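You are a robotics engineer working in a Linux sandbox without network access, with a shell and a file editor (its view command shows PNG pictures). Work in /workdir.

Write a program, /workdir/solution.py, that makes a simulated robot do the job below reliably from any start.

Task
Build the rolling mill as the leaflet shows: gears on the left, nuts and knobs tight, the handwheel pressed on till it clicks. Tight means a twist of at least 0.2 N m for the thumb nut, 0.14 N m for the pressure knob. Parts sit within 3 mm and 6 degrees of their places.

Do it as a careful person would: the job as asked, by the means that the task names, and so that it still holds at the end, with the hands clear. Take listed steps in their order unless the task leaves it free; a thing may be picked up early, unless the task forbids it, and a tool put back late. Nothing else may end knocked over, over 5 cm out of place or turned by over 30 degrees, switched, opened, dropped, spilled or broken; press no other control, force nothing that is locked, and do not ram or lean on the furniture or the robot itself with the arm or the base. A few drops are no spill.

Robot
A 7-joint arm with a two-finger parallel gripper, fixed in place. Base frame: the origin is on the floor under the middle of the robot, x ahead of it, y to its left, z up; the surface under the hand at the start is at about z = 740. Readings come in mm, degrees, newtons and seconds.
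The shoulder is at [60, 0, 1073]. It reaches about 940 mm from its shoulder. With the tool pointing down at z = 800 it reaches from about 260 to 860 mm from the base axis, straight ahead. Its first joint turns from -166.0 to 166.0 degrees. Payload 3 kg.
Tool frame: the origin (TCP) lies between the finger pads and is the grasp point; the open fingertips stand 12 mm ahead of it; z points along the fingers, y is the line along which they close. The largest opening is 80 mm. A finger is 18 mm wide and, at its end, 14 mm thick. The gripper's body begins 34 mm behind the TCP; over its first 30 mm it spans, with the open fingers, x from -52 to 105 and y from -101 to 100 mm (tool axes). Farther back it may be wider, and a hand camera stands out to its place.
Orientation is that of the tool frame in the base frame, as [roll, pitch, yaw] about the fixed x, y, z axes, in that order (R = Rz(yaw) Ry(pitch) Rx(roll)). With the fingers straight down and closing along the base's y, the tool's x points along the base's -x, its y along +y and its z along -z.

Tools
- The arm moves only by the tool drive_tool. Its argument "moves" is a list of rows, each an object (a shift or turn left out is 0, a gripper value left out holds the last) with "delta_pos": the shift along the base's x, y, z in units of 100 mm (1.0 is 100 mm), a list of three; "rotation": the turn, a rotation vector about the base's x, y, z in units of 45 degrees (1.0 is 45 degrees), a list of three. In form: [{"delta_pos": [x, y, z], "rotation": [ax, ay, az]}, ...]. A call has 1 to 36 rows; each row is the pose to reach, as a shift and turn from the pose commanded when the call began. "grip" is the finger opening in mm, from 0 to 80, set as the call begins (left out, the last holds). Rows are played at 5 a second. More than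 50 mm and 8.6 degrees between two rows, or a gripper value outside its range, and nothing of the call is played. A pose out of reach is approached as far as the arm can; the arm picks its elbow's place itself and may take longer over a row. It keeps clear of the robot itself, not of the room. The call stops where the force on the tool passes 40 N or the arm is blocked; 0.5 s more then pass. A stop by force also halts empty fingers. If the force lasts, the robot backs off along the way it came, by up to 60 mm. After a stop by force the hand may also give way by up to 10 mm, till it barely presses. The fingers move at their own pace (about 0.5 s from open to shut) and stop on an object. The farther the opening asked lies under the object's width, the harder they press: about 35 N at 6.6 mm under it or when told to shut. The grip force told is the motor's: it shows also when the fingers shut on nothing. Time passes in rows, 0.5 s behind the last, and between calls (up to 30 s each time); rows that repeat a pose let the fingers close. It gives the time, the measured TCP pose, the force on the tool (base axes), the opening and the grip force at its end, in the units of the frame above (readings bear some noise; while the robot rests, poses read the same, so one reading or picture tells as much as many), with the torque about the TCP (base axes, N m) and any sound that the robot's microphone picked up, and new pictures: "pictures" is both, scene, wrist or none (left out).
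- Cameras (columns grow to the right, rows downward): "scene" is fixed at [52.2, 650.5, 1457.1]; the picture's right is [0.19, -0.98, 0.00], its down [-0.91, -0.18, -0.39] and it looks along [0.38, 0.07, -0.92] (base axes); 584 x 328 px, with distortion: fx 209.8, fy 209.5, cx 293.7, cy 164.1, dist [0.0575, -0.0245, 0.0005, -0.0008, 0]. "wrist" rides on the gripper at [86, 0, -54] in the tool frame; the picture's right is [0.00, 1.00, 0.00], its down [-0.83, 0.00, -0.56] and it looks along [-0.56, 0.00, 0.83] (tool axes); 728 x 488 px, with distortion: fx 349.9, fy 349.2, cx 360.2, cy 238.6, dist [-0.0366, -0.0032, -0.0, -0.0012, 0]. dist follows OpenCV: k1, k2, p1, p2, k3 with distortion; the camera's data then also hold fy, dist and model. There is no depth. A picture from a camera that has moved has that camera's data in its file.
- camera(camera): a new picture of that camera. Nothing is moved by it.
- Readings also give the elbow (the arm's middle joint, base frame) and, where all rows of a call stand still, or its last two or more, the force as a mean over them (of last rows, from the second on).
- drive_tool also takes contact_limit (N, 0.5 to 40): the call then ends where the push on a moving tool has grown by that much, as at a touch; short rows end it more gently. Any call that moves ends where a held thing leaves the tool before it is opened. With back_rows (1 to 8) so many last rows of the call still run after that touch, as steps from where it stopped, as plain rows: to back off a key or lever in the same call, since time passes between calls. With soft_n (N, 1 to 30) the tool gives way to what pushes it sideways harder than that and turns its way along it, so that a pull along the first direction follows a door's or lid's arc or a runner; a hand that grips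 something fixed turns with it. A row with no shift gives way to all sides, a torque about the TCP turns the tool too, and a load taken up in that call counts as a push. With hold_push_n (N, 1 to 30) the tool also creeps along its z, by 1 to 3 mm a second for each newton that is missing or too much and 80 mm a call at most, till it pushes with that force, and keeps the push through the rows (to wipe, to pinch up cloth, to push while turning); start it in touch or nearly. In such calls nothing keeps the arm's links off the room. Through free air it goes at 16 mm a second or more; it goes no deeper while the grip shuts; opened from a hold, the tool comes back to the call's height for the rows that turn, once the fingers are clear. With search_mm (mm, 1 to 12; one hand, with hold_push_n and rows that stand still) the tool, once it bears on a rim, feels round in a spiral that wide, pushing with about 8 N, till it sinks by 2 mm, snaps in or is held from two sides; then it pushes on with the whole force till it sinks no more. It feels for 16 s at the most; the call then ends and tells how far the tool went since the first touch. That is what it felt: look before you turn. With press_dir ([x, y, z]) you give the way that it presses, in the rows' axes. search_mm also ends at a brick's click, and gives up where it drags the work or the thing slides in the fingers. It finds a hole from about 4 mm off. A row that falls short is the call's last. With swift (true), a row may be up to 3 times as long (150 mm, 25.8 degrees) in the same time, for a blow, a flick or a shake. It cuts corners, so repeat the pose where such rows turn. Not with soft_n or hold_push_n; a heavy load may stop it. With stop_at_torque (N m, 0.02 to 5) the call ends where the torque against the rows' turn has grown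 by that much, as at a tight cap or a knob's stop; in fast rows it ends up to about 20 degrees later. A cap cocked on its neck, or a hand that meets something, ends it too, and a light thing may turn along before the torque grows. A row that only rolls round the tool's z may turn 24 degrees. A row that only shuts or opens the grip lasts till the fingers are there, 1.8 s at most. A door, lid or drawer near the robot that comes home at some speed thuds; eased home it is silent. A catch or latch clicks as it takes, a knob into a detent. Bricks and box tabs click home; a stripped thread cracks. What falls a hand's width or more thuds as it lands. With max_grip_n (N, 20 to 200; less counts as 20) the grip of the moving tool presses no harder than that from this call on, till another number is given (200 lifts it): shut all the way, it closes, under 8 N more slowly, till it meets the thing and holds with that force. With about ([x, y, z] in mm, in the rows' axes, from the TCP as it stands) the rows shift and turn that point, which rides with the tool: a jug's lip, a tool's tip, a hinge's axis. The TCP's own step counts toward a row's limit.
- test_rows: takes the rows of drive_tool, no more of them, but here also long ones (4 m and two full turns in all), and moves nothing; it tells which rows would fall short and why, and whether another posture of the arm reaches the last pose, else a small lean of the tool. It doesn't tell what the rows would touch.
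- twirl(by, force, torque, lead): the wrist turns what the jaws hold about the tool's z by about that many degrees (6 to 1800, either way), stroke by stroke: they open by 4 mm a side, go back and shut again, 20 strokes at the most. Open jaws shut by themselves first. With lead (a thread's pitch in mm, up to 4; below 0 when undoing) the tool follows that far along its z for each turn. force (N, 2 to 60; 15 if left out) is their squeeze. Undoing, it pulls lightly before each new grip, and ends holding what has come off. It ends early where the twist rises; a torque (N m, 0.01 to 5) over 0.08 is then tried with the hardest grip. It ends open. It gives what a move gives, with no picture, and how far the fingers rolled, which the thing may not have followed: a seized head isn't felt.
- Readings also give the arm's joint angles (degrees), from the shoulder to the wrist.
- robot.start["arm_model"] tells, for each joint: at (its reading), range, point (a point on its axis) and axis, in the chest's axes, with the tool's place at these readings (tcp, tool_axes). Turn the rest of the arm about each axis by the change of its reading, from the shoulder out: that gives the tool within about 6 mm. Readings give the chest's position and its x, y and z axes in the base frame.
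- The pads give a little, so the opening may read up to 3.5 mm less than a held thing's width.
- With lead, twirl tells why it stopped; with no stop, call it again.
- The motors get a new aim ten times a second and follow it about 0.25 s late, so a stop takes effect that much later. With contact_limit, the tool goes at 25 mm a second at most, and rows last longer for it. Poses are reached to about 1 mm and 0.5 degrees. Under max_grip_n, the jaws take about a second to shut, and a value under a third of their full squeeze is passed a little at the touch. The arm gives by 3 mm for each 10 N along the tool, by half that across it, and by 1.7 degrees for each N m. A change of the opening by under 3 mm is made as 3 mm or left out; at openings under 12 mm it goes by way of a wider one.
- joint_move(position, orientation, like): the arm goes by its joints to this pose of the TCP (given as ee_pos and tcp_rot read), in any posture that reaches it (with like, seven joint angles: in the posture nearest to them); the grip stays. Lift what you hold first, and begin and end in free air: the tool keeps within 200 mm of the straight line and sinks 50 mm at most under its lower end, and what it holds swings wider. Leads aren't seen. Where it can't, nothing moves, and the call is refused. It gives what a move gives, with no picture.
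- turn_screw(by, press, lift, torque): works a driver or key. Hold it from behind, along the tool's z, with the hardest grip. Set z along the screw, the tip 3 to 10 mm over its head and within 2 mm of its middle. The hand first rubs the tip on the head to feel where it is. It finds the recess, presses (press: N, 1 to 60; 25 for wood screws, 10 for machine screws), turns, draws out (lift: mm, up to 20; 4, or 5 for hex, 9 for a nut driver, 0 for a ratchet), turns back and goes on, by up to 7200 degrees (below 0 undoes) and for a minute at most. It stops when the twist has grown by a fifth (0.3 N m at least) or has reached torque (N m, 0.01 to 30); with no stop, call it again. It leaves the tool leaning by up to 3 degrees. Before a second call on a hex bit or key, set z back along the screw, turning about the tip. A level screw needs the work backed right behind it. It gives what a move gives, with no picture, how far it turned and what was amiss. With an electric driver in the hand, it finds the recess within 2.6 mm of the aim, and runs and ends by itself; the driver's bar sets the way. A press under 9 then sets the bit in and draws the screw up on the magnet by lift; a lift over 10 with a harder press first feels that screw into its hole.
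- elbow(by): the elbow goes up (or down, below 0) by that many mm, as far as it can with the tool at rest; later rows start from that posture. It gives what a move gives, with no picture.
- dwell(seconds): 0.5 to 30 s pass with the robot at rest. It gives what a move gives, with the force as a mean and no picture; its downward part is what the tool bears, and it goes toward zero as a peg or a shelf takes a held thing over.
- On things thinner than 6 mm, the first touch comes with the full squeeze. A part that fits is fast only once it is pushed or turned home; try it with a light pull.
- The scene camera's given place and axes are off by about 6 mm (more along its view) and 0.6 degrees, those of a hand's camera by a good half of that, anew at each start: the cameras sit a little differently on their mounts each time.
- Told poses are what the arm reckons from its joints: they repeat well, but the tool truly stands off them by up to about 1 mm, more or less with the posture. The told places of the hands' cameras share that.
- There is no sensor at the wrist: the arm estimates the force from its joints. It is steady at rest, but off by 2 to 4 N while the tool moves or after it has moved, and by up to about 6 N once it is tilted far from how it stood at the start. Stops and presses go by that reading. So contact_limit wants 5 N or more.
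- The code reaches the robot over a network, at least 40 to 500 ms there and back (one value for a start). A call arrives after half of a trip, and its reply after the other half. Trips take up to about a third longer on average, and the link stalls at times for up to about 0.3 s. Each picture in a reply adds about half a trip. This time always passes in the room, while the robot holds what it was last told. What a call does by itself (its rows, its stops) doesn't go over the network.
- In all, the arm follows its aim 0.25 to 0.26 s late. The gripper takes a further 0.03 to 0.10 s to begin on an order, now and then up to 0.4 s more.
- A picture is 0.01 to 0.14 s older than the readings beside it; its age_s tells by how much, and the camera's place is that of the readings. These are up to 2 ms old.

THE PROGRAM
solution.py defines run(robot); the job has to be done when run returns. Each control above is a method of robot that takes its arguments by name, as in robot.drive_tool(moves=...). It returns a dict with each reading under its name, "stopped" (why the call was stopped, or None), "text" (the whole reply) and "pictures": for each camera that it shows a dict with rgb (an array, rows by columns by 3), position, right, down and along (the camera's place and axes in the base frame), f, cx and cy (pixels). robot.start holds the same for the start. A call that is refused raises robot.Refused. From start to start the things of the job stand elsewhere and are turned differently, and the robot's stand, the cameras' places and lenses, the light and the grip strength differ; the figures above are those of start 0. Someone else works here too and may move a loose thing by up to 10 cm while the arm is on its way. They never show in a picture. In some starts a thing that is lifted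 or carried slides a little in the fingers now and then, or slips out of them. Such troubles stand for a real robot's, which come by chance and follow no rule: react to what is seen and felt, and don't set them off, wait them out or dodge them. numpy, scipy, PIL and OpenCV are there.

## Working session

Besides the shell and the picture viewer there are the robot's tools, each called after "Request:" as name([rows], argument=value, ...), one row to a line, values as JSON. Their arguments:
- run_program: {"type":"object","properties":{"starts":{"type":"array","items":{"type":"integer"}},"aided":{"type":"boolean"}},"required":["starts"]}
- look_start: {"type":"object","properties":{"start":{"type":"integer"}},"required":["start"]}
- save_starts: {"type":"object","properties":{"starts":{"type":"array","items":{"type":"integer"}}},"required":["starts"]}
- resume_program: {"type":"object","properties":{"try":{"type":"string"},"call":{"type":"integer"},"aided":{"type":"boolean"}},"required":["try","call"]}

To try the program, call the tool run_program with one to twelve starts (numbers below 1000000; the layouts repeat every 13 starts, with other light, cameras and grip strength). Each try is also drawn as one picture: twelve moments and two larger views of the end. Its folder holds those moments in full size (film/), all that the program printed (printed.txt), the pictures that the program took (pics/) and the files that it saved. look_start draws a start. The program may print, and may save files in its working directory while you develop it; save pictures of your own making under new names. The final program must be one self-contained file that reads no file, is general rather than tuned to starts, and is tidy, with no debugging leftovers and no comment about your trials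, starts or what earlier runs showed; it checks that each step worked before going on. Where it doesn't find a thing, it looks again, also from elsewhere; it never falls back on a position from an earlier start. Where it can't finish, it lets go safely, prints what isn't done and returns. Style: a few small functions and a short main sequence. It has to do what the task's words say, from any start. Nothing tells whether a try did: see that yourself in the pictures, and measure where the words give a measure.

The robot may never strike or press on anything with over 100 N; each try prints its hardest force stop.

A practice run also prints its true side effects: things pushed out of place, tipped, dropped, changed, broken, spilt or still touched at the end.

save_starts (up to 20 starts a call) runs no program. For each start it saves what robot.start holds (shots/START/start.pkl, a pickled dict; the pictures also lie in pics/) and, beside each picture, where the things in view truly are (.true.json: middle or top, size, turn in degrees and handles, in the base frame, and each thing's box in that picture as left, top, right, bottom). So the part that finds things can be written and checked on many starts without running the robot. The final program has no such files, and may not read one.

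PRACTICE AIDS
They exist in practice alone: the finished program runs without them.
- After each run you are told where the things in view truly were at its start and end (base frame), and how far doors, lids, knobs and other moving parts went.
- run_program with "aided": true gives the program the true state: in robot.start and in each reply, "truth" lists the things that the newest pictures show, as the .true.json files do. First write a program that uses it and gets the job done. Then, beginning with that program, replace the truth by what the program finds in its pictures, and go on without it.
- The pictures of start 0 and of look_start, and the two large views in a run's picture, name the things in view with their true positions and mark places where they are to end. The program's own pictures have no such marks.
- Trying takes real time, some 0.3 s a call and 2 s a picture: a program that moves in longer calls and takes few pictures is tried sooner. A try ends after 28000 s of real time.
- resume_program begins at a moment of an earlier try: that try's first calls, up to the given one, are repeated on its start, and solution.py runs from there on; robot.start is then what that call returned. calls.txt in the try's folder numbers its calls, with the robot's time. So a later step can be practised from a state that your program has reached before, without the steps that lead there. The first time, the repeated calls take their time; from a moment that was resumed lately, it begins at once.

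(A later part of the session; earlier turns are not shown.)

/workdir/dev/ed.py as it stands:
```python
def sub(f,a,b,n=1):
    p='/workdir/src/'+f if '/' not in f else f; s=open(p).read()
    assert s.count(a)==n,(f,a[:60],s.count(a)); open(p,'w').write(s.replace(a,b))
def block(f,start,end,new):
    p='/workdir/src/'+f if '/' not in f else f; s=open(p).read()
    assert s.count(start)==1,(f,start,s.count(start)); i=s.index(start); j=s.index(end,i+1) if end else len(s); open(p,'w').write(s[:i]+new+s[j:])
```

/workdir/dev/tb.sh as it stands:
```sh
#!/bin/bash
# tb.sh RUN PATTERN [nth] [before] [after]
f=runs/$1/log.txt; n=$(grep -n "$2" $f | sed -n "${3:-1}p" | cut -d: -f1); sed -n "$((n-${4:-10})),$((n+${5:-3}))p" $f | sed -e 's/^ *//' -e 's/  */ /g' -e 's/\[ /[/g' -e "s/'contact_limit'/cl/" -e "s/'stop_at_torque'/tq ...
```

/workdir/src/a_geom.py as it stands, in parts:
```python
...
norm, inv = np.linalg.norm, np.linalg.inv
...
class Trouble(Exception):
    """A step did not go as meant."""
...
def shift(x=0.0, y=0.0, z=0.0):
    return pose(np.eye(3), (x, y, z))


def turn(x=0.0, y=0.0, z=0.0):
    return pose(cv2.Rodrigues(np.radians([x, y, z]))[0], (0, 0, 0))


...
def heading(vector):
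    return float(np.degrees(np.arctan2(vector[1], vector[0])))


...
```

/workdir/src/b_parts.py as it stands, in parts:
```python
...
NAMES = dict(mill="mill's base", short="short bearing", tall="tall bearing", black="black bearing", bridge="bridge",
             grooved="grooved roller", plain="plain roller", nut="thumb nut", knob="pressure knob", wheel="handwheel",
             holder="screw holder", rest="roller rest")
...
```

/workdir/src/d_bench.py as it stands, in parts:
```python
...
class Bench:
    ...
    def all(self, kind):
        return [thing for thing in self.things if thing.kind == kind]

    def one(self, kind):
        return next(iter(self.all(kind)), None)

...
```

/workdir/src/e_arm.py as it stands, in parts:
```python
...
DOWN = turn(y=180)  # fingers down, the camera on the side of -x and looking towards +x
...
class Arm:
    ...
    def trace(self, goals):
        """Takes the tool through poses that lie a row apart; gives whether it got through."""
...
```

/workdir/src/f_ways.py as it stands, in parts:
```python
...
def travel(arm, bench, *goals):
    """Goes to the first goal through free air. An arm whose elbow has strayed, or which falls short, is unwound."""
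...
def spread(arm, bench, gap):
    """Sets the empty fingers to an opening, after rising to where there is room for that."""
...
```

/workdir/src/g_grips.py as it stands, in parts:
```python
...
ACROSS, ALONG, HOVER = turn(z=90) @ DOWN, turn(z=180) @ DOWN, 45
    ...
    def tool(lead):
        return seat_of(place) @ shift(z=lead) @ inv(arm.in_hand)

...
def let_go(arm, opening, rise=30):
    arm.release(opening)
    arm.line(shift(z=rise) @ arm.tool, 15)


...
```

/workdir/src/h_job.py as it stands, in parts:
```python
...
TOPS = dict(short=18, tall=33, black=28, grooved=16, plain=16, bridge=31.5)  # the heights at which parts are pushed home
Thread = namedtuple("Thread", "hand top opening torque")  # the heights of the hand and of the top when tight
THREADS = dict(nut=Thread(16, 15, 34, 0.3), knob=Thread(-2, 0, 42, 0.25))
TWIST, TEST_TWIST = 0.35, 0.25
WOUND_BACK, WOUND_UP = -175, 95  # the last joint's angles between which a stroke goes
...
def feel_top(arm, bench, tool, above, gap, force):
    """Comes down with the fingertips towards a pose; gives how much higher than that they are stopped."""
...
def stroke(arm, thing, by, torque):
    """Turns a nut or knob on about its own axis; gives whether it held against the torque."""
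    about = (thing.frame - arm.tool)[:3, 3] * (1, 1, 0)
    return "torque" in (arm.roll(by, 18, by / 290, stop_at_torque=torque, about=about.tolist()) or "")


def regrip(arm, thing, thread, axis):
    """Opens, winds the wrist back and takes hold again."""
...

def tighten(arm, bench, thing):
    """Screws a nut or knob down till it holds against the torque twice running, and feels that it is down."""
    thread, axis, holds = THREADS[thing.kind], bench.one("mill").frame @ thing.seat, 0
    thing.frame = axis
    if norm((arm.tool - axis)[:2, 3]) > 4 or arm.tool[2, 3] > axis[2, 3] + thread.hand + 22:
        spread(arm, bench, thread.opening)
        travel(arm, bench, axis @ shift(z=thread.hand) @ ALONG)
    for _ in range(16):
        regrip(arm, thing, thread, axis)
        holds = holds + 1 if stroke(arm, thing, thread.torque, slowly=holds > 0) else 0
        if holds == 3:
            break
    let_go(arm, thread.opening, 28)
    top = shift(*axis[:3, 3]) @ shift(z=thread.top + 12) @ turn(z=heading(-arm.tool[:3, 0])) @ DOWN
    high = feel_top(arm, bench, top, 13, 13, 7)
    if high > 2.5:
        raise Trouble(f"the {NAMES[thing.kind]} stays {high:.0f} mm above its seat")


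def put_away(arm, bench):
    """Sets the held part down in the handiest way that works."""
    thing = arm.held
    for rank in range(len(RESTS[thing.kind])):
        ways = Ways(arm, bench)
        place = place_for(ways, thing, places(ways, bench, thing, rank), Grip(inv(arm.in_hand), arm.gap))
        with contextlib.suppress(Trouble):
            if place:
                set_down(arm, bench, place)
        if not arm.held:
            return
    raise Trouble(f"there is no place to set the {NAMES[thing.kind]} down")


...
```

```bash
cd /workdir; cat > /tmp/e2.py <<'EOF'
exec(open('/workdir/dev/ed.py').read())
block('h_job.py','def tighten(','def put_away','''def tighten(arm, bench, thing):
    """Screws a nut or knob down till it holds against the twist again and again, and feels that it is down."""
    thread, axis = THREADS[thing.kind], bench.one("mill").frame @ thing.seat
    thing.frame = axis
    if norm((arm.tool - axis)[:2, 3]) > 4 or arm.tool[2, 3] > axis[2, 3] + thread.hand + 22:
        spread(arm, bench, thread.opening)
        travel(arm, bench, axis @ shift(z=thread.hand) @ ALONG)
    for _ in range(20):
        regrip(arm, thing, thread, axis)
        tight = stroke(arm, thing, WOUND_UP - arm.angles[6], TWIST) and all(stroke(arm, thing, 24, TEST_TWIST) for _ in range(4))
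        if tight:
            break
    let_go(arm, thread.opening, 28)
    top = shift(*axis[:3, 3]) @ shift(z=thread.top + 12) @ turn(z=heading(-arm.tool[:3, 0])) @ DOWN
    high = feel_top(arm, bench, top, 13, 13, 7)
    if high > 2.5 or not tight:
        raise Trouble(f"the {NAMES[thing.kind]} is not yet tight")


''')
sub('h_job.py','''Thread = namedtuple("Thread", "hand top opening torque")''','''Thread = namedtuple("Thread", "hand top opening")''')
sub('h_job.py','''Thread(16, 15, 34, 0.3), knob=Thread(-2, 0, 42, 0.25))''','''Thread(16, 15, 34), knob=Thread(-2, 0, 42))''')
sub('h_job.py','''TWIST, TEST_TWIST = 0.35, 0.25''','''TWIST, TEST_TWIST = 0.32, 0.25  # N m; the torque reading drifts in a long stroke, so short ones tell what is tight''')
EOF
python3 /tmp/e2.py; for r in 041_start46 040_start46 038_start46; do echo == $r; sed -e 's/^ *//' -e 's/  */ /g' -e 's/\[ /[/g' runs/$r/log.txt | cut -c1-220 | head -16; done; python3 - <<'EOF'
import pickle,numpy as np
D=pickle.load(open('/workdir/runs/041_start46/trace.pkl','rb')); s=D['start']; print(s['arm_model']['range'], s['ee_pos'], s['tcp_rot'], s['joint angles'], s['chest position'],s['elbow'])
EOF
```

```text
== 041_start46
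> find_mill 
> unwind 
. 1 0s j [-171.8 372.8 1146.4] q63,-35,48,129,26,78,100 it found no way there; nothing moved
. 2 0s j [-171.8 372.8 1146.4] q63,-35,48,129,26,78,100 it found no way there; nothing moved
< unwind cpu0.0
> unwind 
. 3 0s j [-171.8 372.8 1146.4] q63,-35,48,129,26,78,100 it found no way there; nothing moved
. 4 0s j [-171.8 372.8 1146.4] q63,-35,48,129,26,78,100 it found no way there; nothing moved
< unwind cpu0.0
. 5 6s d21 [-95.8 440.6 1140.2] t12 F [1.8 1.6 1.2] g 80.0 q15,-80,57,129,70,101,-31 
> unwind 
. 6 6s j [-95.8 440.6 1140.2] q15,-80,57,129,70,101,-31 it found no way there; nothing moved
. 7 6s j [-95.8 440.6 1140.2] q15,-80,57,129,70,101,-31 it found no way there; nothing moved
< unwind cpu0.0
. 8 8s d21 [-81.7 449.7 1138.7] t13 F [1. 1.1 0. ] g 80.0 q3,-95,52,129,80,115,-50 
! find_mill the arm falls short
== 040_start46
. 1 16s d17 [-82.1 449.2 1138.5] t13 F [-0.2 1.5 0.1] g 80.0 q4,-94,53,129,79,113,71 
> unwind 
. 2 16s j0 [-82.1 449.2 1138.5] t13 F [-0.2 1.5 0.1] g 80.0 q4,-94,53,129,79,113,71 
. 3 16s d11 [-82.1 449.3 1138.5] t13 F [-0.2 1.6 0.1] g 80.0 q4,-94,53,129,79,113,70 
. 4 16s j0 [-82.1 449.3 1138.5] t13 F [-0.2 1.6 0.1] g 80.0 q4,-94,53,129,79,113,70 
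. 5 18s d13 [-55.2 463.1 1136.4] t13 F [0.2 0.1 2.1] g 80.0 q-4,-98,51,128,84,118,66 
. 6 18s j0 [-55.2 463.1 1136.4] t13 F [0.2 0.1 2.1] g 80.0 q-4,-98,51,128,84,118,66 
! unwind the arm could not be unwound
== 038_start46
> unwind 
. 1 10s j0 [-82.2 449.7 1139. ] t13 F [0. 2.2 1.2] g 80.0 q2,-95,52,129,80,115,-50 
. 2 11s d11 [-82.2 449.7 1139. ] t13 F [0.1 2.2 1.2] g 80.0 q2,-95,52,129,80,115,-50 
. 3 11s j0 [-82.2 449.7 1139. ] t13 F [0.1 2.2 1.2] g 80.0 q2,-95,52,129,80,115,-50 
. 4 12s d13 [-82.2 449.7 1139. ] t13 F [0. 2.2 1.2] g 80.0 q2,-95,52,129,80,115,-50 
. 5 12s j0 [-82.2 449.7 1139. ] t13 F [0. 2.2 1.2] g 80.0 q2,-95,52,129,80,115,-50 
! unwind the arm could not be unwound
[[-164.0, 164.0], [-99.0, 99.0], [-164.0, 164.0], [6.0, 174.0], [-164.0, 164.0], [-33.0, 179.0], [-209.0, 119.0]] [-171.8, 372.8, 1146.4] [179.9, -0.1, -179.9] [63.2, -34.9, 48.1, 128.8, 25.9, 77.5, 99.5] [-0.1, -0.3, 1073.1] [-55.8, -94.0, 1363.9]
```

```bash
cd /workdir; python3 - <<'EOF'
import pickle,numpy as np,glob
seen={}
for f in sorted(glob.glob('/workdir/shots/*/start.pkl')):
    s=pickle.load(open(f,'rb')); seen[int(f.split('/')[-2])]=s
for f in sorted(glob.glob('/workdir/runs/*/trace.pkl')):
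    try: s=pickle.load(open(f,'rb'))['start']
    except Exception as e: continue
    n=int(f.split('/')[-2].split('start')[1])
    if s and s.get('time_s',1)==0: seen.setdefault(n,s)
rows=[]
for n,s in seen.items():
    p=np.array(s['ee_pos']); rows.append((np.degrees(np.arctan2(p[1],p[0]-60)),n,np.hypot(p[0]-60,p[1]),p[2],np.round(s['joint angles']).astype(int).tolist(),np.round(s['tcp_rot']).astype(int).tolist()))
rows.sort()
print(len(rows))
for r in rows[:4]+rows[-14:]: print(f"{r[1]} mod{r[1]%13} bear {r[0]:.0f} reach {r[2]:.0f} z {r[3]:.0f}",r[4],r[5])
EOF
```

```text
79
51 mod12 bear -36 reach 356 z 1121 [-30, -37, -6, 146, -4, 71, -33] [180, 0, 180]
64 mod12 bear -36 reach 337 z 1125 [-25, -41, -10, 148, -6, 73, -30] [180, 0, 180]
62 mod10 bear -20 reach 334 z 1059 [-19, -38, -1, 156, -1, 62, -19] [-180, 0, 180]
203 mod8 bear -12 reach 415 z 1037 [-11, -21, -1, 146, 0, 55, -12] [180, 0, -180]
41 mod2 bear 89 reach 428 z 1087 [68, -23, 19, 139, 8, 63, 82] [-180, 0, 180]
215 mod7 bear 89 reach 442 z 1082 [66, -20, 22, 137, 8, 62, 82] [-180, 0, -180]
29 mod3 bear 94 reach 521 z 1062 [72, -4, 22, 124, 2, 59, 93] [180, 0, -180]
66 mod1 bear 95 reach 515 z 1087 [55, -8, 38, 123, 6, 63, 90] [180, 0, -180]
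40 mod1 bear 97 reach 488 z 1127 [50, -17, 43, 124, 13, 70, 87] [180, 0, 180]
202 mod7 bear 100 reach 410 z 1054 [61, -28, 37, 144, 19, 60, 85] [-180, 0, -180]
45 mod6 bear 104 reach 432 z 1041 [66, -22, 37, 142, 16, 57, 92] [-180, 0, -180]
26 mod0 bear 108 reach 501 z 1086 [52, -15, 53, 126, 13, 64, 98] [180, 0, -180]
1 mod1 bear 109 reach 501 z 1130 [77, -12, 29, 121, 6, 69, 104] [180, 0, 180]
43 mod4 bear 109 reach 501 z 1092 [55, -14, 50, 125, 12, 64, 100] [-180, 0, -180]
67 mod2 bear 109 reach 494 z 1060 [62, -12, 45, 130, 10, 59, 102] [-180, 0, -180]
31 mod5 bear 110 reach 497 z 1129 [70, -14, 37, 122, 9, 69, 103] [-180, 0, 180]
52 mod0 bear 114 reach 507 z 1061 [83, -7, 31, 127, 4, 59, 111] [180, 0, -180]
46 mod7 bear 122 reach 439 z 1146 [63, -35, 48, 129, 26, 78, 100] [180, 0, -180]
```

```bash
cd /workdir; grep -v '^ *\. ' runs/041_start70/log.txt | sed -n '/STEP 11/,$p' | cut -c1-150 | head -90
```

```text
> mount knob [ 47.5   0.  156.5] STEP 11 at call 642
 > locate knob
  > review knob[321.  -49.   29.9] r0 
  < review knob[320.9 -49.3  29.9] r0  cpu1.1
  > update 
  < update missing [] cpu0.1
 < locate knob[320.9 -49.3  29.9] r0  cpu2.4
 > take w32.2 open 52.2 skew 0 cost 0
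 < take tcp in part [ 0.1 -0.  -4.6] pivot 0.0  cpu0.2
 > insert 
  > enter 
   > check_hold 
   < check_hold tcp in part [ 0.1 -0.  -4.6] pivot 0.0  p0.77 e0.37 mill refit [-0.3  0.3] 0.2 cpu0.1
  < enter left [-2.2  2.  10.1] cpu0.5
 ! insert the pressure knob did not go into its place
! mount the pressure knob did not go into its place
> recover 
 > set_down 
  > enter 
   > check_hold 
   < check_hold tcp in part [ 0.1 -0.  -4.6] pivot 0.0  p0.78 e0.17 mill refit [0. 0.] 0.0 cpu0.1
  < enter left [-0.4 -0.6 -4.7] cpu0.3
 < set_down  cpu0.3
< recover  cpu0.3
> mount knob again
 > locate knob
  > review knob[321.2 -49.2  29.9] r0 
  < review None cpu1.1
  > update 
  < update missing ['knob'] cpu3.7
  > update 
  < update missing ['knob'] cpu1.7
  > review knob[ 378.2 -133.7   11.8] r1 
  < review knob[ 378.6 -134.1   11.8] r1  cpu1.1
  > update 
  < update missing [] cpu0.5
 < locate knob[ 378.6 -134.1   11.8] r1  cpu10.0
 > locate holder
  > review holder[327.4 -83.6   8. ] r0 
  < review holder[330.7 -81.9   8. ] r0  cpu1.1
  > update 
  < update missing ['knob'] cpu1.8
 < locate holder[330.7 -81.9   8. ] r0  cpu3.5
 > plan_move 
 < plan_move to [325.4 -47.3  55.5] holder cpu4.8
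 > take w32.2 open 52.2 skew 12 cost 100
 < take tcp in part [ 8.6  0.  -7.4] pivot 47.9  cpu0.2
 > set_down 
  > enter 
   > unwind 
   < unwind  cpu0.0
  ! enter the arm falls short
 ! set_down the arm falls short
! mount the arm falls short
> recover 
 > set_down 
  > enter 
   > unwind 
   < unwind  cpu0.0
  ! enter the arm falls short
 ! set_down the arm falls short
! recover there is no place to set the pressure knob down
> recover 
 > set_down 
  > enter 
   > unwind 
   < unwind  cpu0.0
  ! enter the arm falls short
 ! set_down the arm falls short
! recover there is no place to set the pressure knob down
> recover 
 > set_down 
  > enter 
   > unwind 
   < unwind  cpu0.0
  ! enter the arm falls short
 ! set_down the arm falls short
! recover there is no place to set the pressure knob down
> recover 
 > set_down 
  > enter 
   > unwind 
   < unwind  cpu0.0
  ! enter the arm falls short
 ! set_down the arm falls short
! recover there is no place to set the pressure knob down
> recover 
 > set_down 
  > enter 
   > unwind 
```

```bash
cd /workdir; W=230 dev/tb.sh 041_start70 "< plan_move to .325" 1 6 42 | sed -e 's/F \[[^]]*\] //'; grep -n "true_camera" runs/041_start70/log.txt | cut -c1-120
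```

```text
> review holder[327.4 -83.6 8. ] r0 
< review holder[330.7 -81.9 8. ] r0
> update 
< update missing ['knob']
< locate holder[330.7 -81.9 8. ] r0
> plan_move 
< plan_move to [325.4 -47.3 55.5] holder
> take w32.2 open 52.2 skew 12 cost 100
. 700 1565s d3 {'grip': 52.2} [349.8 -67.7 128.8] t2 g 52.0 q26,9,7,143,-6,27,-132 
. 701 1570s d21 [374.7 -144.5 73.4] t26 g 52.0 q6,14,27,147,116,6,-118 
. 702 1572s d3 [375.1 -149.8 70.2] t27 g 52.0 q5,14,26,148,119,8,-117 
. 703 pic 92
. 704 1574s d2 [374.3 -149.6 60.3] t27 g 52.0 q7,16,25,146,123,8,-120 
. 705 1575s d2 [374.6 -148.8 60.4] t27 g 52.0 q6,16,25,146,122,9,-120 
. 706 1578s d10 {cl: 9.0} [375. -148.6 25.3] t27 g 52.0 q11,23,18,143,131,11,-132 
. 707 1579s d3 {'grip': 0.0} [375. -148.7 25.3] t27 g 32.8 q11,23,18,143,131,11,-132 
. 708 1581s d5 [375.1 -148.6 55.7] t27 g 32.8 q8,17,23,146,123,9,-122 
< take tcp in part [8.6 0. -7.4] pivot 47.9
> set_down 
> enter 
. 709 1583s d2 [375.3 -148.7 84.3] t27 g 32.8 q5,11,28,150,112,9,-108 
. 710 1588s d21 [344.7 -89.4 85.2] t27 g 32.8 q76,33,-27,124,145,-20,22 
. 711 1591s d16 [326.2 -61. 84.2] t41 g 32.8 q93,52,-42,109,164,-33,84 
> unwind 
. 712 1592s d10 [326.9 -62.4 101.1] t41 g 32.8 q94,50,-44,110,162,-33,84 
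< unwind
. 713 1593s d5 [326.4 -61.2 97.8] t42 g 32.8 q95,51,-44,110,164,-33,87 
! enter the arm falls short
! set_down the arm falls short
! mount the arm falls short
> recover 
. 714 1595s d3 [327.9 -63.4 116.4] t42 g 32.8 q96,49,-46,112,162,-33,87 
> set_down 
> enter 
. 715 1596s d5 [326.7 -61.2 105.2] t44 g 32.8 q97,52,-47,111,165,-32,93 
> unwind 
. 716 1597s d9 [328.4 -62.7 123. ] t43 g 32.8 q98,50,-48,112,164,-33,93 
< unwind
. 717 1598s d4 [326.9 -61.2 114.4] t44 g 32.8 q99,52,-48,111,165,-32,96 
! enter the arm falls short
! set_down the arm falls short
! recover there is no place to set the pressure knob down
> recover 
. 718 1600s d3 [328.8 -62.6 133.1] t44 g 32.8 q100,49,-50,113,163,-32,95 
> set_down 
> enter 
. 719 1601s d4 [328. -61. 123.5] t45 g 32.8 q100,51,-50,112,164,-32,98 
> unwind 
. 720 1602s d8 [329.3 -62.8 142.1] t45 g 32.8 q101,48,-51,113,163,-33,97 
14:> true_camera 
33:< true_camera [258.1 561.2 740. ] -45.00 mount [-0.9  0.6 -5.4] [0.11, 0.17, -0.07] cpu3.5
```

```bash
cd /workdir; cat runs/041_start64/printed.txt; grep -v '^ *\. ' runs/041_start64/log.txt | grep -n "" | sed -n '/did not close/{x;p;x;p};h' | head -20; grep -v '^ *\. ' runs/041_start64/log.txt | grep -E "locate short|plan_move|take|STEP [0-2] |!" | cut -c1-140 | head -60
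```

```text
Trying again: the short bearing slipped out of the fingers.
Trying again: the short bearing slipped out of the fingers.
Trying again: the short bearing is no longer where it was.
Trying again: the short bearing slipped out of the fingers.
Trying again: the fingers did not close on the short bearing.
Trying again: the fingers did not close on the short bearing.
Trying again: the fingers did not close on the short bearing.
Trying again: the fingers did not close on the short bearing.
Trying again: the pressure knob did not find its way into the mill's base.
Trying again: the pressure knob did not find its way into the mill's base.
The rolling mill is built.
calls 1144 pics 140 cpu 180 t 2330
112: > take w40 open 60 skew 24 cost 131
113: ! take the fingers did not close on the short bearing
113: ! take the fingers did not close on the short bearing
114:! mount the fingers did not close on the short bearing
126: > take w40 open 60 skew 24 cost 131
127: ! take the fingers did not close on the short bearing
127: ! take the fingers did not close on the short bearing
128:! mount the fingers did not close on the short bearing
140: > take w40 open 60 skew 24 cost 131
141: ! take the fingers did not close on the short bearing
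141: ! take the fingers did not close on the short bearing
142:! mount the fingers did not close on the short bearing
154: > take w40 open 60 skew 24 cost 131
155: ! take the fingers did not close on the short bearing
155: ! take the fingers did not close on the short bearing
156:! mount the fingers did not close on the short bearing
> mount short [47.5  0.  26. ] STEP 0 at call 42
 > locate short
 < locate short[-105.4  116.6    9. ] r0  cpu2.3
 > take w25 open 45 skew 0 cost 0
 < take tcp in part [ 0.   0.6 14.1] pivot 0.1  cpu0.3
  ! enter the short bearing slipped out of the fingers
 ! insert the short bearing slipped out of the fingers
! mount the short bearing slipped out of the fingers
 > locate short
 < locate short[-107.1  119.9    9. ] r0  cpu2.1
 > take w25 open 45 skew 0 cost 0
 < take tcp in part [-0.  -0.4 13.7] pivot 0.1  cpu0.4
  ! enter the short bearing slipped out of the fingers
 ! insert the short bearing slipped out of the fingers
! mount the short bearing slipped out of the fingers
 > locate short
 < locate short[ 326.1 -180.6    9. ] r0  cpu2.0
 > take w25 open 45 skew 0 cost 0
 ! take the short bearing is no longer where it was
! mount the short bearing is no longer where it was
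 > locate short
 < locate short[ 398.1 -213.5    9. ] r0  cpu4.6
 > take w25 open 45 skew 0 cost 0
 < take tcp in part [-0.  -0.2 14.2] pivot 0.1  cpu0.3
> mount short [-47.5  -0.   26. ] STEP 1 at call 148
 > locate short
 < locate short[-45.   96.3   9. ] r3  cpu2.4
 > plan_move 
 < plan_move to [-388.4  -88.4   16. ]  cpu6.8
 > take w40 open 60 skew -12 cost 160
 < take tcp in part [-14.6   0.    0.1] pivot 162.1  cpu0.3
 ! set_down the short bearing slipped out of the fingers
! mount the short bearing slipped out of the fingers
 > locate short
 < locate short[-58.8  92.2  12.5] r2  cpu1.7
 > plan_move 
 < plan_move to [-381.7  -81.7    2.6]  cpu5.1
 > take w40 open 60 skew 24 cost 131
 ! take the fingers did not close on the short bearing
! mount the fingers did not close on the short bearing
 > locate short
 < locate short[-59.2  93.2  12.5] r2  cpu1.7
 > plan_move 
 < plan_move to [-381.7  -81.7    2.6]  cpu5.1
 > take w40 open 60 skew 24 cost 131
 ! take the fingers did not close on the short bearing
! mount the fingers did not close on the short bearing
 > locate short
 < locate short[-59.7  91.3  12.5] r2  cpu1.8
 > plan_move 
 < plan_move to [-381.7  -81.7    2.6]  cpu5.0
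 > take w40 open 60 skew 24 cost 131
 ! take the fingers did not close on the short bearing
! mount the fingers did not close on the short bearing
 > locate short
 < locate short[-60.4  91.3  12.5] r2  cpu2.0
 > plan_move 
 < plan_move to [-381.7  -81.7    2.6]  cpu5.2
 > take w40 open 60 skew 24 cost 131
 ! take the fingers did not close on the short bearing
```

```bash
cd /workdir; for n in 1 3 7; do W=200 dev/tb.sh 041_start64 "! take the fingers did not close" $(( (n+1)/2 )) 9 0 | sed -e 's/q[-0-9,]* //' ; done;  W=200 dev/tb.sh 041_start64 "> take w40 open 60 skew 24" 5 0 12 | sed -e 's/q[-0-9,]* //'; grep -v '^ *\. ' runs/041_start64/log.txt | sed -n 157,185p | cut -c1-120; cat dev/lk.py
```

```text
> take w40 open 60 skew 24 cost 131
. 183 446s d3 {'grip': 60.0} [-113.6 116.8 121.2] t14 F [-0.4 0.1 0.2] g 59.8 
. 184 448s d2 [-113.5 117. 140.1] t14 F [0.9 0.4 -0.7] g 59.8 
. 185 452s d17 [-58.4 92.5 140.3] t24 F [2.4 -1. -0.8] g 59.8 
. 186 453s d4 [-57.2 92.4 71.1] t24 F [1.8 -1.5 -0.4] g 59.8 
. 187 pic 51
. 188 455s d2 [-57.2 93. 61.4] t24 F [2.6 0. 1.9] g 59.8 
. 189 458s d10 {cl: 9.0} [-57.7 93.3 26.3] t24 F [3.3 -0.1 0.6] g 59.8 
. 190 459s d3 {'grip': 0.0} [-57.6 93.4 26.3] t24 F [3.4 0.1 0.4] g 42.8 
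! take the fingers did not close on the short bearing
. 198 477s d3 {'grip': 60.0} [-112.7 115.4 121.3] t14 F [0.8 -1.9 0.2] g 59.8 
. 199 478s d2 [-112.7 115.7 139.5] t14 F [2.4 0. -1.3] g 59.8 
. 200 483s d17 [-58. 94.4 140.1] t24 F [2.6 0.2 -0.8] g 59.8 
. 201 484s d4 [-59. 93.1 71. ] t24 F [0.9 0. -1. ] g 59.8 
. 202 pic 54
. 203 486s d2 [-57.2 93.6 61.8] t24 F [1.1 0.4 -1.8] g 59.8 
. 204 487s d2 [-57.6 94. 61.5] t24 F [0.8 -0.1 -1.1] g 59.8 
. 205 489s d10 {cl: 9.0} [-58.3 94. 26.6] t24 F [2.2 1.9 0.6] g 59.8 
. 206 491s d3 {'grip': 0.0} [-58.3 94. 26.7] t24 F [2.3 1.9 0.6] g 42.8 
! take the fingers did not close on the short bearing
> take w40 open 60 skew 24 cost 131
. 233 545s d3 {'grip': 60.0} [-113.5 114.4 120.5] t14 F [1.4 0.8 1.2] g 59.8 
. 234 546s d2 [-113.6 114.3 140.4] t14 F [0.2 -0.7 0.2] g 59.8 
. 235 550s d16 [-59.7 91.9 139.7] t24 F [3.8 -2.3 -1.4] g 59.8 
. 236 551s d4 [-59.5 91.6 70.9] t24 F [2.3 -0.2 0.1] g 59.8 
. 237 pic 60
. 238 553s d2 [-58.6 92.1 61.6] t24 F [3.2 -0.7 0.6] g 59.8 
. 239 555s d10 {cl: 9.0} [-58.8 92.4 27. ] t24 F [2.4 -1.1 0.6] g 59.8 
. 240 557s d3 {'grip': 0.0} [-58.8 92.4 27.1] t24 F [3.2 -1.8 1.3] g 42.8 
! take the fingers did not close on the short bearing
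> recover 
< recover  cpu0.0
> mount short again
 > locate short
  > review short[-59.5  91.   12.5] r2 
  < review short[-60.5  93.3  12.5] r2  cpu1.1
  > update 
  < update missing [] cpu0.1
 < locate short[-60.5  93.3  12.5] r2  cpu2.0
 > plan_move 
 < plan_move to [-381.9  -81.9    2.6]  cpu2.7
 > take w40 open 60 skew 12 cost 137
 < take tcp in part [-16.5   0.   11. ] pivot 65.9  cpu0.3
 > set_down 
 < set_down  cpu0.1
 > locate short
  > review short[-380.6  -80.6   11.4] r0 
  < review short[-381.1  -79.8    9. ] r0  cpu0.9
  > update 
  < update missing [] cpu0.1
 < locate short[-381.1  -79.8    9. ] r0  cpu1.5
 > take w25 open 45 skew 0 cost 0
 < take tcp in part [ 0.   0.  14.4] pivot 0.2  cpu0.2
 > insert 
  > enter 
   > check_hold 
   < check_hold tcp in part [ 0.   0.  14.4] pivot 0.2  p0.94 e0.57 mill refit [-0.   0.1] 0.1 cpu0.1
  < enter left [ 0.6  0.5 71.5] cpu0.3
 < insert left [ 0.3  0.5 48.8] cpu0.3
# lk.py RUN n,n,n [size] : the held part (or the whole picture) with the model as believed before the look
exec(open('dev/lib.py').read())
d=rundir(sys.argv[1]); D=pickle.load(open(d+'/trace.pkl','rb')); ims=[]
for n in map(int,sys.argv[2].split(',')):
    v,b,L=load_look(d,n,D)
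    if L['held'] and len(sys.argv)>3: ims.append(text(overlay(v,[(SHAPES[L['held'][0]],L['tool']@L['held'][1])],40,int(sys.argv[3]),True),str(n)))
    else: b.prepare([v]); ims.append(text(whole(v,[t for t in b.things if t.kind!='leaflet'],.75),str(n)))
sheet(ims,n=min(len(ims),4 if len(sys.argv)>3 else 3))sed: -e expression #1, char 5: invalid usage of line address 0
```

```bash
cd /workdir; python3 - <<'EOF'
import re,glob,collections
C=collections.Counter()
for f in glob.glob('runs/0[2-4]*/log.txt'):
    s=open(f).read()
    for m in re.finditer(r'> take w(\S+) open (\S+) skew (\S+) .*?\n *([<!]) take ([^\n]*)',s,re.S):
        C[(m[1],abs(int(m[3])),'ok' if m[4]=='<' else m[5][:22])]+=1
for k in sorted(C):
    if k[1] or k[2]!='ok': print(k,C[k])
EOF
cat src/d_bench.py
```

```text
('10', 0, 'the fingers did not cl') 1
('25', 0, 'stopped in row 1: the ') 1
('25', 0, 'the short bearing is n') 3
('25', 0, 'the tall bearing is no') 4
('25', 0, 'the tall bearing slipp') 3
('25', 12, 'ok') 4
('25', 24, 'ok') 1
('25.3', 0, 'the fingers met someth') 1
('25.3', 0, 'the thumb nut is no lo') 2
('25.3', 0, 'the thumb nut slipped ') 4
('31.8', 0, 'the fingers did not cl') 14
('31.8', 0, 'the fingers met someth') 5
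('31.8', 24, 'the fingers met someth') 1
('32.2', 12, 'ok') 4
('40', 0, 'the black bearing is n') 1
('40', 12, 'ok') 2
('40', 24, 'the fingers did not cl') 4


# ---------------------------------------------------------------- what stands on the table

@dataclass(eq=False)
class Thing:
    kind: str
    frame: np.ndarray
    shape: Shape
    seat: np.ndarray = None  # its place in the mill, once it has been put there

    @property
    def loose(self):
        return self.seat is None and self.kind not in ("mill", "leaflet")

    @property
    def middle(self):
        return moved(self.frame, self.shape.middle)

    @property
    def rank(self):
        """The number of the way that it lies in its kind's list."""
        return int(np.argmin([angle(abs(tilt[2, :3]) * (1, 1, np.sign(tilt[2, 2])), self.up) for tilt, _ in RESTS[self.kind]]))

    @property
    def up(self):
        """Which way is up in its own frame, as far as that tells the ways to lie apart."""
        x, y, z = self.frame[2, :3]
        if ALIKE.get(self.kind) is SPINS:
            return np.array([np.hypot(x, y), 0, z])
        if ALIKE.get(self.kind) is ROLLS:
            return np.array([abs(x), 0, np.hypot(y, z)])
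        return np.array([abs(x), abs(y), abs(z) if self.kind == "tall" else z])

    @property
    def perched(self):
        return moved(self.frame, self.shape.corners)[:, 2].min() > TABLE + 8

    def meets(self, other):
        return any(a.shape.room(moved(inv(a.frame), b.middle[None]), 4) < 4 for a, b in ((self, other), (other, self)))


def floor_plan(views, test):
    """The outline of the largest patch at the table's height that passes a test of how often it looks
    like wood and like paper; None if there is none."""
    axis = np.arange(-1300.0, 1300, 5)
    grid, votes = np.stack(np.meshgrid(axis, axis, TABLE), -1)[:, :, 0], 0
    for view in views:
        marks = np.dstack([view.tests[WOOD] > 130, grown(view.tests[PAPER] > 130, 1), view.clear]) & view.clear[..., None]
        votes += cv2.remap(np.uint8(marks), np.float32(view.pixels(grid)), None, cv2.INTER_NEAREST)
    found = patches(test(*(votes[..., i] / (votes[..., 2] + 0.1) for i in (0, 1)), grid), 400)
    if found:
        spots = grid[found[0][:, 1], found[0][:, 0]]
        return spots[ConvexHull(spots[:, :2]).vertices]
    return None


def find_table(views):
    rim = floor_plan(views, lambda wood, paper, grid: wood > 0.55)
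    if rim is None:
        raise Trouble("the table does not show")
    rim = cv2.approxPolyDP(np.float32(rim[:, :2]), 5, True)[:, 0]
    return Block(*(np.c_[rim, [z] * len(rim)] for z in (0, 2000)), WOOD)


def find_leaflet(views, table, mill):
    """Finds the leaflet by its foot: the longest straight border of its paper on the side of the mill."""
    rim = floor_plan(views, lambda wood, paper, grid: (paper > 0.4) & (wood < 0.15) & (table.outside(grid) < -15))
    if rim is None:
        return None
    feet = []
    for yaw in heading(mill.frame[:, 0]) + np.arange(-45, 45.0):
        local = moved(turn(z=-yaw), rim)
        depth = local[:, 1] - local[:, 1].min()
        along = local[depth < 14, 0]
        foot = turn(z=yaw) @ shift((along.min() + along.max()) / 2, local[:, 1].min(), TABLE)
        feet.append((np.ptp(along) - 4 * depth[depth < 14].max(), np.ptp(along), foot))
    _, width, foot = max(feet, key=lambda each: each[0])
    return Thing("leaflet", foot, leaflet_shape(width + 12))


def showing_views(views, point):
    """The nearest views in which the point lies well inside the picture and off the fingers."""
    showing = [view for view in views if window(np.uint8(view.clear), view.pixels(point) - 12, (25, 25)).all()]
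    return sorted(showing, key=lambda view: norm(view.eye - point))[:4]


def crossing(views, view, patch, paints):
    """The point on the ray through a patch at which the other views show its paints, too."""
    points = np.vstack([view.ground(patch.mean(0), height) for height in TABLE + np.arange(0, 170, 2)])
    votes = sum(cv2.remap(cv2.blur(np.float32(other.unclaimed(paints)), (21, 21)), np.float32(other.pixels(points))[None], None,
                          cv2.INTER_LINEAR)[0] for other in views if angle(other.eye - points[0], view.eye - points[0]) > 15)
    return np.average(points, 0, (votes + np.full(len(points), 1e-3)) ** 4)


def guesses(view, kind, patch, height=None):
    """For each way that the kind can lie, on the table or with its middle at a height, the poses that cover the patch best."""
    shape, reach = SHAPES[kind], int(np.ptp(patch, axis=0).max() / 3) + 4
    for tilt, period in RESTS[kind]:
        rest = shift(z=TABLE + PROPPED.get(kind, 0) * (tilt is UPRIGHT)) @ resting(kind, tilt)
        rest = shift(z=height - moved(rest, shape.middle)[2]) @ rest if height else rest
        spot = view.ground(patch.mean(0), moved(rest, shape.middle)[2])[0]
        tries = [view.cover(shape, shift(*spot[:2]) @ turn(z=yaw) @ rest, reach) for yaw in range(0, period, 15)]
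        for frame, gain, area in sorted(tries, key=lambda each: -each[1])[:3]:
            if gain > 0.35 * area > 0:
                yield Thing(kind, frame, shape)


def lodged(mill, kind, seat):
    """The poses in which a part may be caught on its way to a seat, straight or tipped."""
    shape = SHAPES[kind]
    return [Thing(kind, mill.frame @ seat @ shift(*shape.middle) @ shift(z=lead) @ turn(x=tip) @ shift(*-shape.middle), shape)
            for lead in np.arange(0, FITTINGS[kind].entry + 6, 4) for tip in ((0,) if ALIKE[kind] is ROLLS else (0, -25, 25, -50, 50))]


def refit(views, thing, freely=True):
    """Fits a thing level, and then freely if that makes a clear difference for the better; gives the verdict."""
    rough = (6, 5, 4) if thing.shape.half.max() > 50 or thing.perched else ()
    ways = ANY_WAY[[0, 1, 2, 5]] if thing.perched and len(views) > 1 else LEVEL
    thing.frame = fit(views, thing.shape, thing.frame, ways, blurs=rough + (3, 2, 1.5, 1, 1))
    verdict = judge(views, thing.shape, thing.frame)
    if freely and len(views) > 1:
        frame = fit(views, thing.shape, thing.frame, ANY_WAY, blurs=rough + (3, 2, 1.5, 1, 1))
        better = judge(views, thing.shape, frame)
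        differs = abs(frame - thing.frame)[2, 3] > 2.5 or askew(frame, thing.frame) > 6 or thing.perched
        if better.merit > 1.08 * abs(verdict.merit) and differs:
            thing.frame, verdict = frame, better
    return verdict


def borne_out(thing, verdict):
    return verdict.paint > 0.5 and verdict.edges > 0.42 and verdict.area > 0.5 * thing.shape.face


def explain(views, rivals, fallen):
    """The one of the rival guesses that the views bear out best, or None.
    A tumbled part needs more to speak for it, unless one of its kind has fallen."""
    def odds(thing):
        return 1 if thing.kind in fallen or thing.rank <= (thing.kind == "knob") else 0.88

    def promise(thing):
        if thing.perched:
            return judge(views, thing.shape, thing.frame).merit
        return sum(view.cover(thing.shape, thing.frame, 3)[1] for view in views)

    views = showing_views(views, np.median([thing.middle for thing in rivals], 0)) if rivals else []
    if not views:
        return None
    rivals.sort(key=lambda thing: -odds(thing) * promise(thing))
    rivals = sorted(rivals[:8], key=lambda thing: -odds(thing) * refit(views, thing, False).merit)
    twins = [Thing(kind, rivals[0].frame, SHAPES[kind]) for kind in lookalikes(rivals[0].kind) if kind != rivals[0].kind]
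    verdict, thing = max(((refit(views, thing), thing) for thing in rivals[:3] + twins), key=lambda each: each[0].merit * odds(each[1]))
    return thing if borne_out(thing, verdict) else None


def lookalikes(kind):
    return next(kinds for kinds, _ in LOOKALIKES if kind in kinds)


class Bench:
    """The table and the things known to be on it."""

    def __init__(self):
        self.table, self.things, self.fallen = None, [], set()

    def all(self, kind):
        return [thing for thing in self.things if thing.kind == kind]

    def one(self, kind):
        return next(iter(self.all(kind)), None)

    def loose(self, *kinds):
        return [thing for thing in self.things if thing.loose and (thing.kind in kinds or not kinds)]

    def missing(self):
        return list(COUNTS - Counter(thing.kind for thing in self.things))

    def drop(self, *things):
        self.things = [thing for thing in self.things if thing not in things]

    def prepare(self, views, *skipped):
        for view in views:
            view.forget(self.table, self.one("leaflet"))
            for thing in self.things:
                if thing not in skipped and thing.kind != "leaflet":
                    view.claim(thing.shape, thing.frame)

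    def note_leaflet(self, views):
        self.drop(self.one("leaflet"))
        self.things += filter(None, [find_leaflet(views, self.table, self.one("mill"))])

    def admit(self, views, rivals):
        """Takes on the best of the guesses, if the views bear it out and its place is free; gives whether it did."""
        thing = explain(views, rivals, self.fallen)
        if not thing or any(thing.meets(other) for other in self.things if other.loose or thing.kind not in self.fallen):
            return False
        self.things.append(thing)
        for view in views:
            view.claim(thing.shape, thing.frame)
        return True

    def identify(self, views, view, patch, kinds, paints):
        """Tries to tell what a patch shows, be it on the mill or on the table."""
        mill, heights = self.one("mill"), [None]
        if mill and self.fallen:
            point = crossing(views, view, patch, paints)
            if (abs(moved(inv(mill.frame), point)[:2]) < mill.shape.half[:2] + 15).all():
                heights.insert(0, point[2])
        return any(self.admit(views, [guess for kind in kinds for guess in guesses(view, kind, patch, height)]) for height in heights)

    def search(self, views, wanted=tuple(COUNTS)):
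        """Looks for those of the wanted kinds that are missing: a fallen one first over its seats,
        then the large ones first, and first in patches that show whole."""
        self.prepare(views)
        for kind, seat in STEPS:
            if kind in self.fallen and kind in self.missing() and all(thing.seat is not seat for thing in self.things):
                self.admit(views, lodged(self.one("mill"), kind, seat))
        for (kinds, paints), whole, view in itertools.product(LOOKALIKES, (True, False), views):
            if not set(kinds) & set(wanted) & set(self.missing()):
                continue
            least = 0.25 * min(SHAPES[kind].face for kind in kinds) * (view.focal[0] / (view.eye[2] - TABLE)) ** 2
            border = grown(np.pad(~view.clear[1:-1, 1:-1], 1, constant_values=True), 3)
            for patch in patches(view.unclaimed(paints), least):
                if border[patch[:, 1], patch[:, 0]].any() != whole:
                    self.identify(views, view, patch, kinds, paints)

    def update(self, views):
        """Drops the loose things that the views show to be gone, and looks for what is missing."""
        self.prepare(views, *self.loose("rest", "holder", *ALIKE))
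        for thing in self.loose():
            showing = showing_views(views, thing.middle)
            if showing and thing.kind != "rest":
                verdict = judge(showing, thing.shape, thing.frame)
                if verdict.area > 0.7 * thing.shape.face and verdict.paint < 0.3:
                    self.drop(thing)
        self.search(views)

    def review(self, views, thing):
        """Decides afresh what stands in a thing's place, and how; gives that, or None."""
        self.drop(thing)
        self.prepare(views)
        skin, height = moved(thing.frame, thing.shape.skin), thing.perched and thing.middle[2]
        rivals = [guess for view in views for kind in lookalikes(thing.kind) for guess in guesses(view, kind, view.pixels(skin), height)]
        found = explain(views, [thing] + rivals, self.fallen)
        self.things += filter(None, [found])
        return found
```

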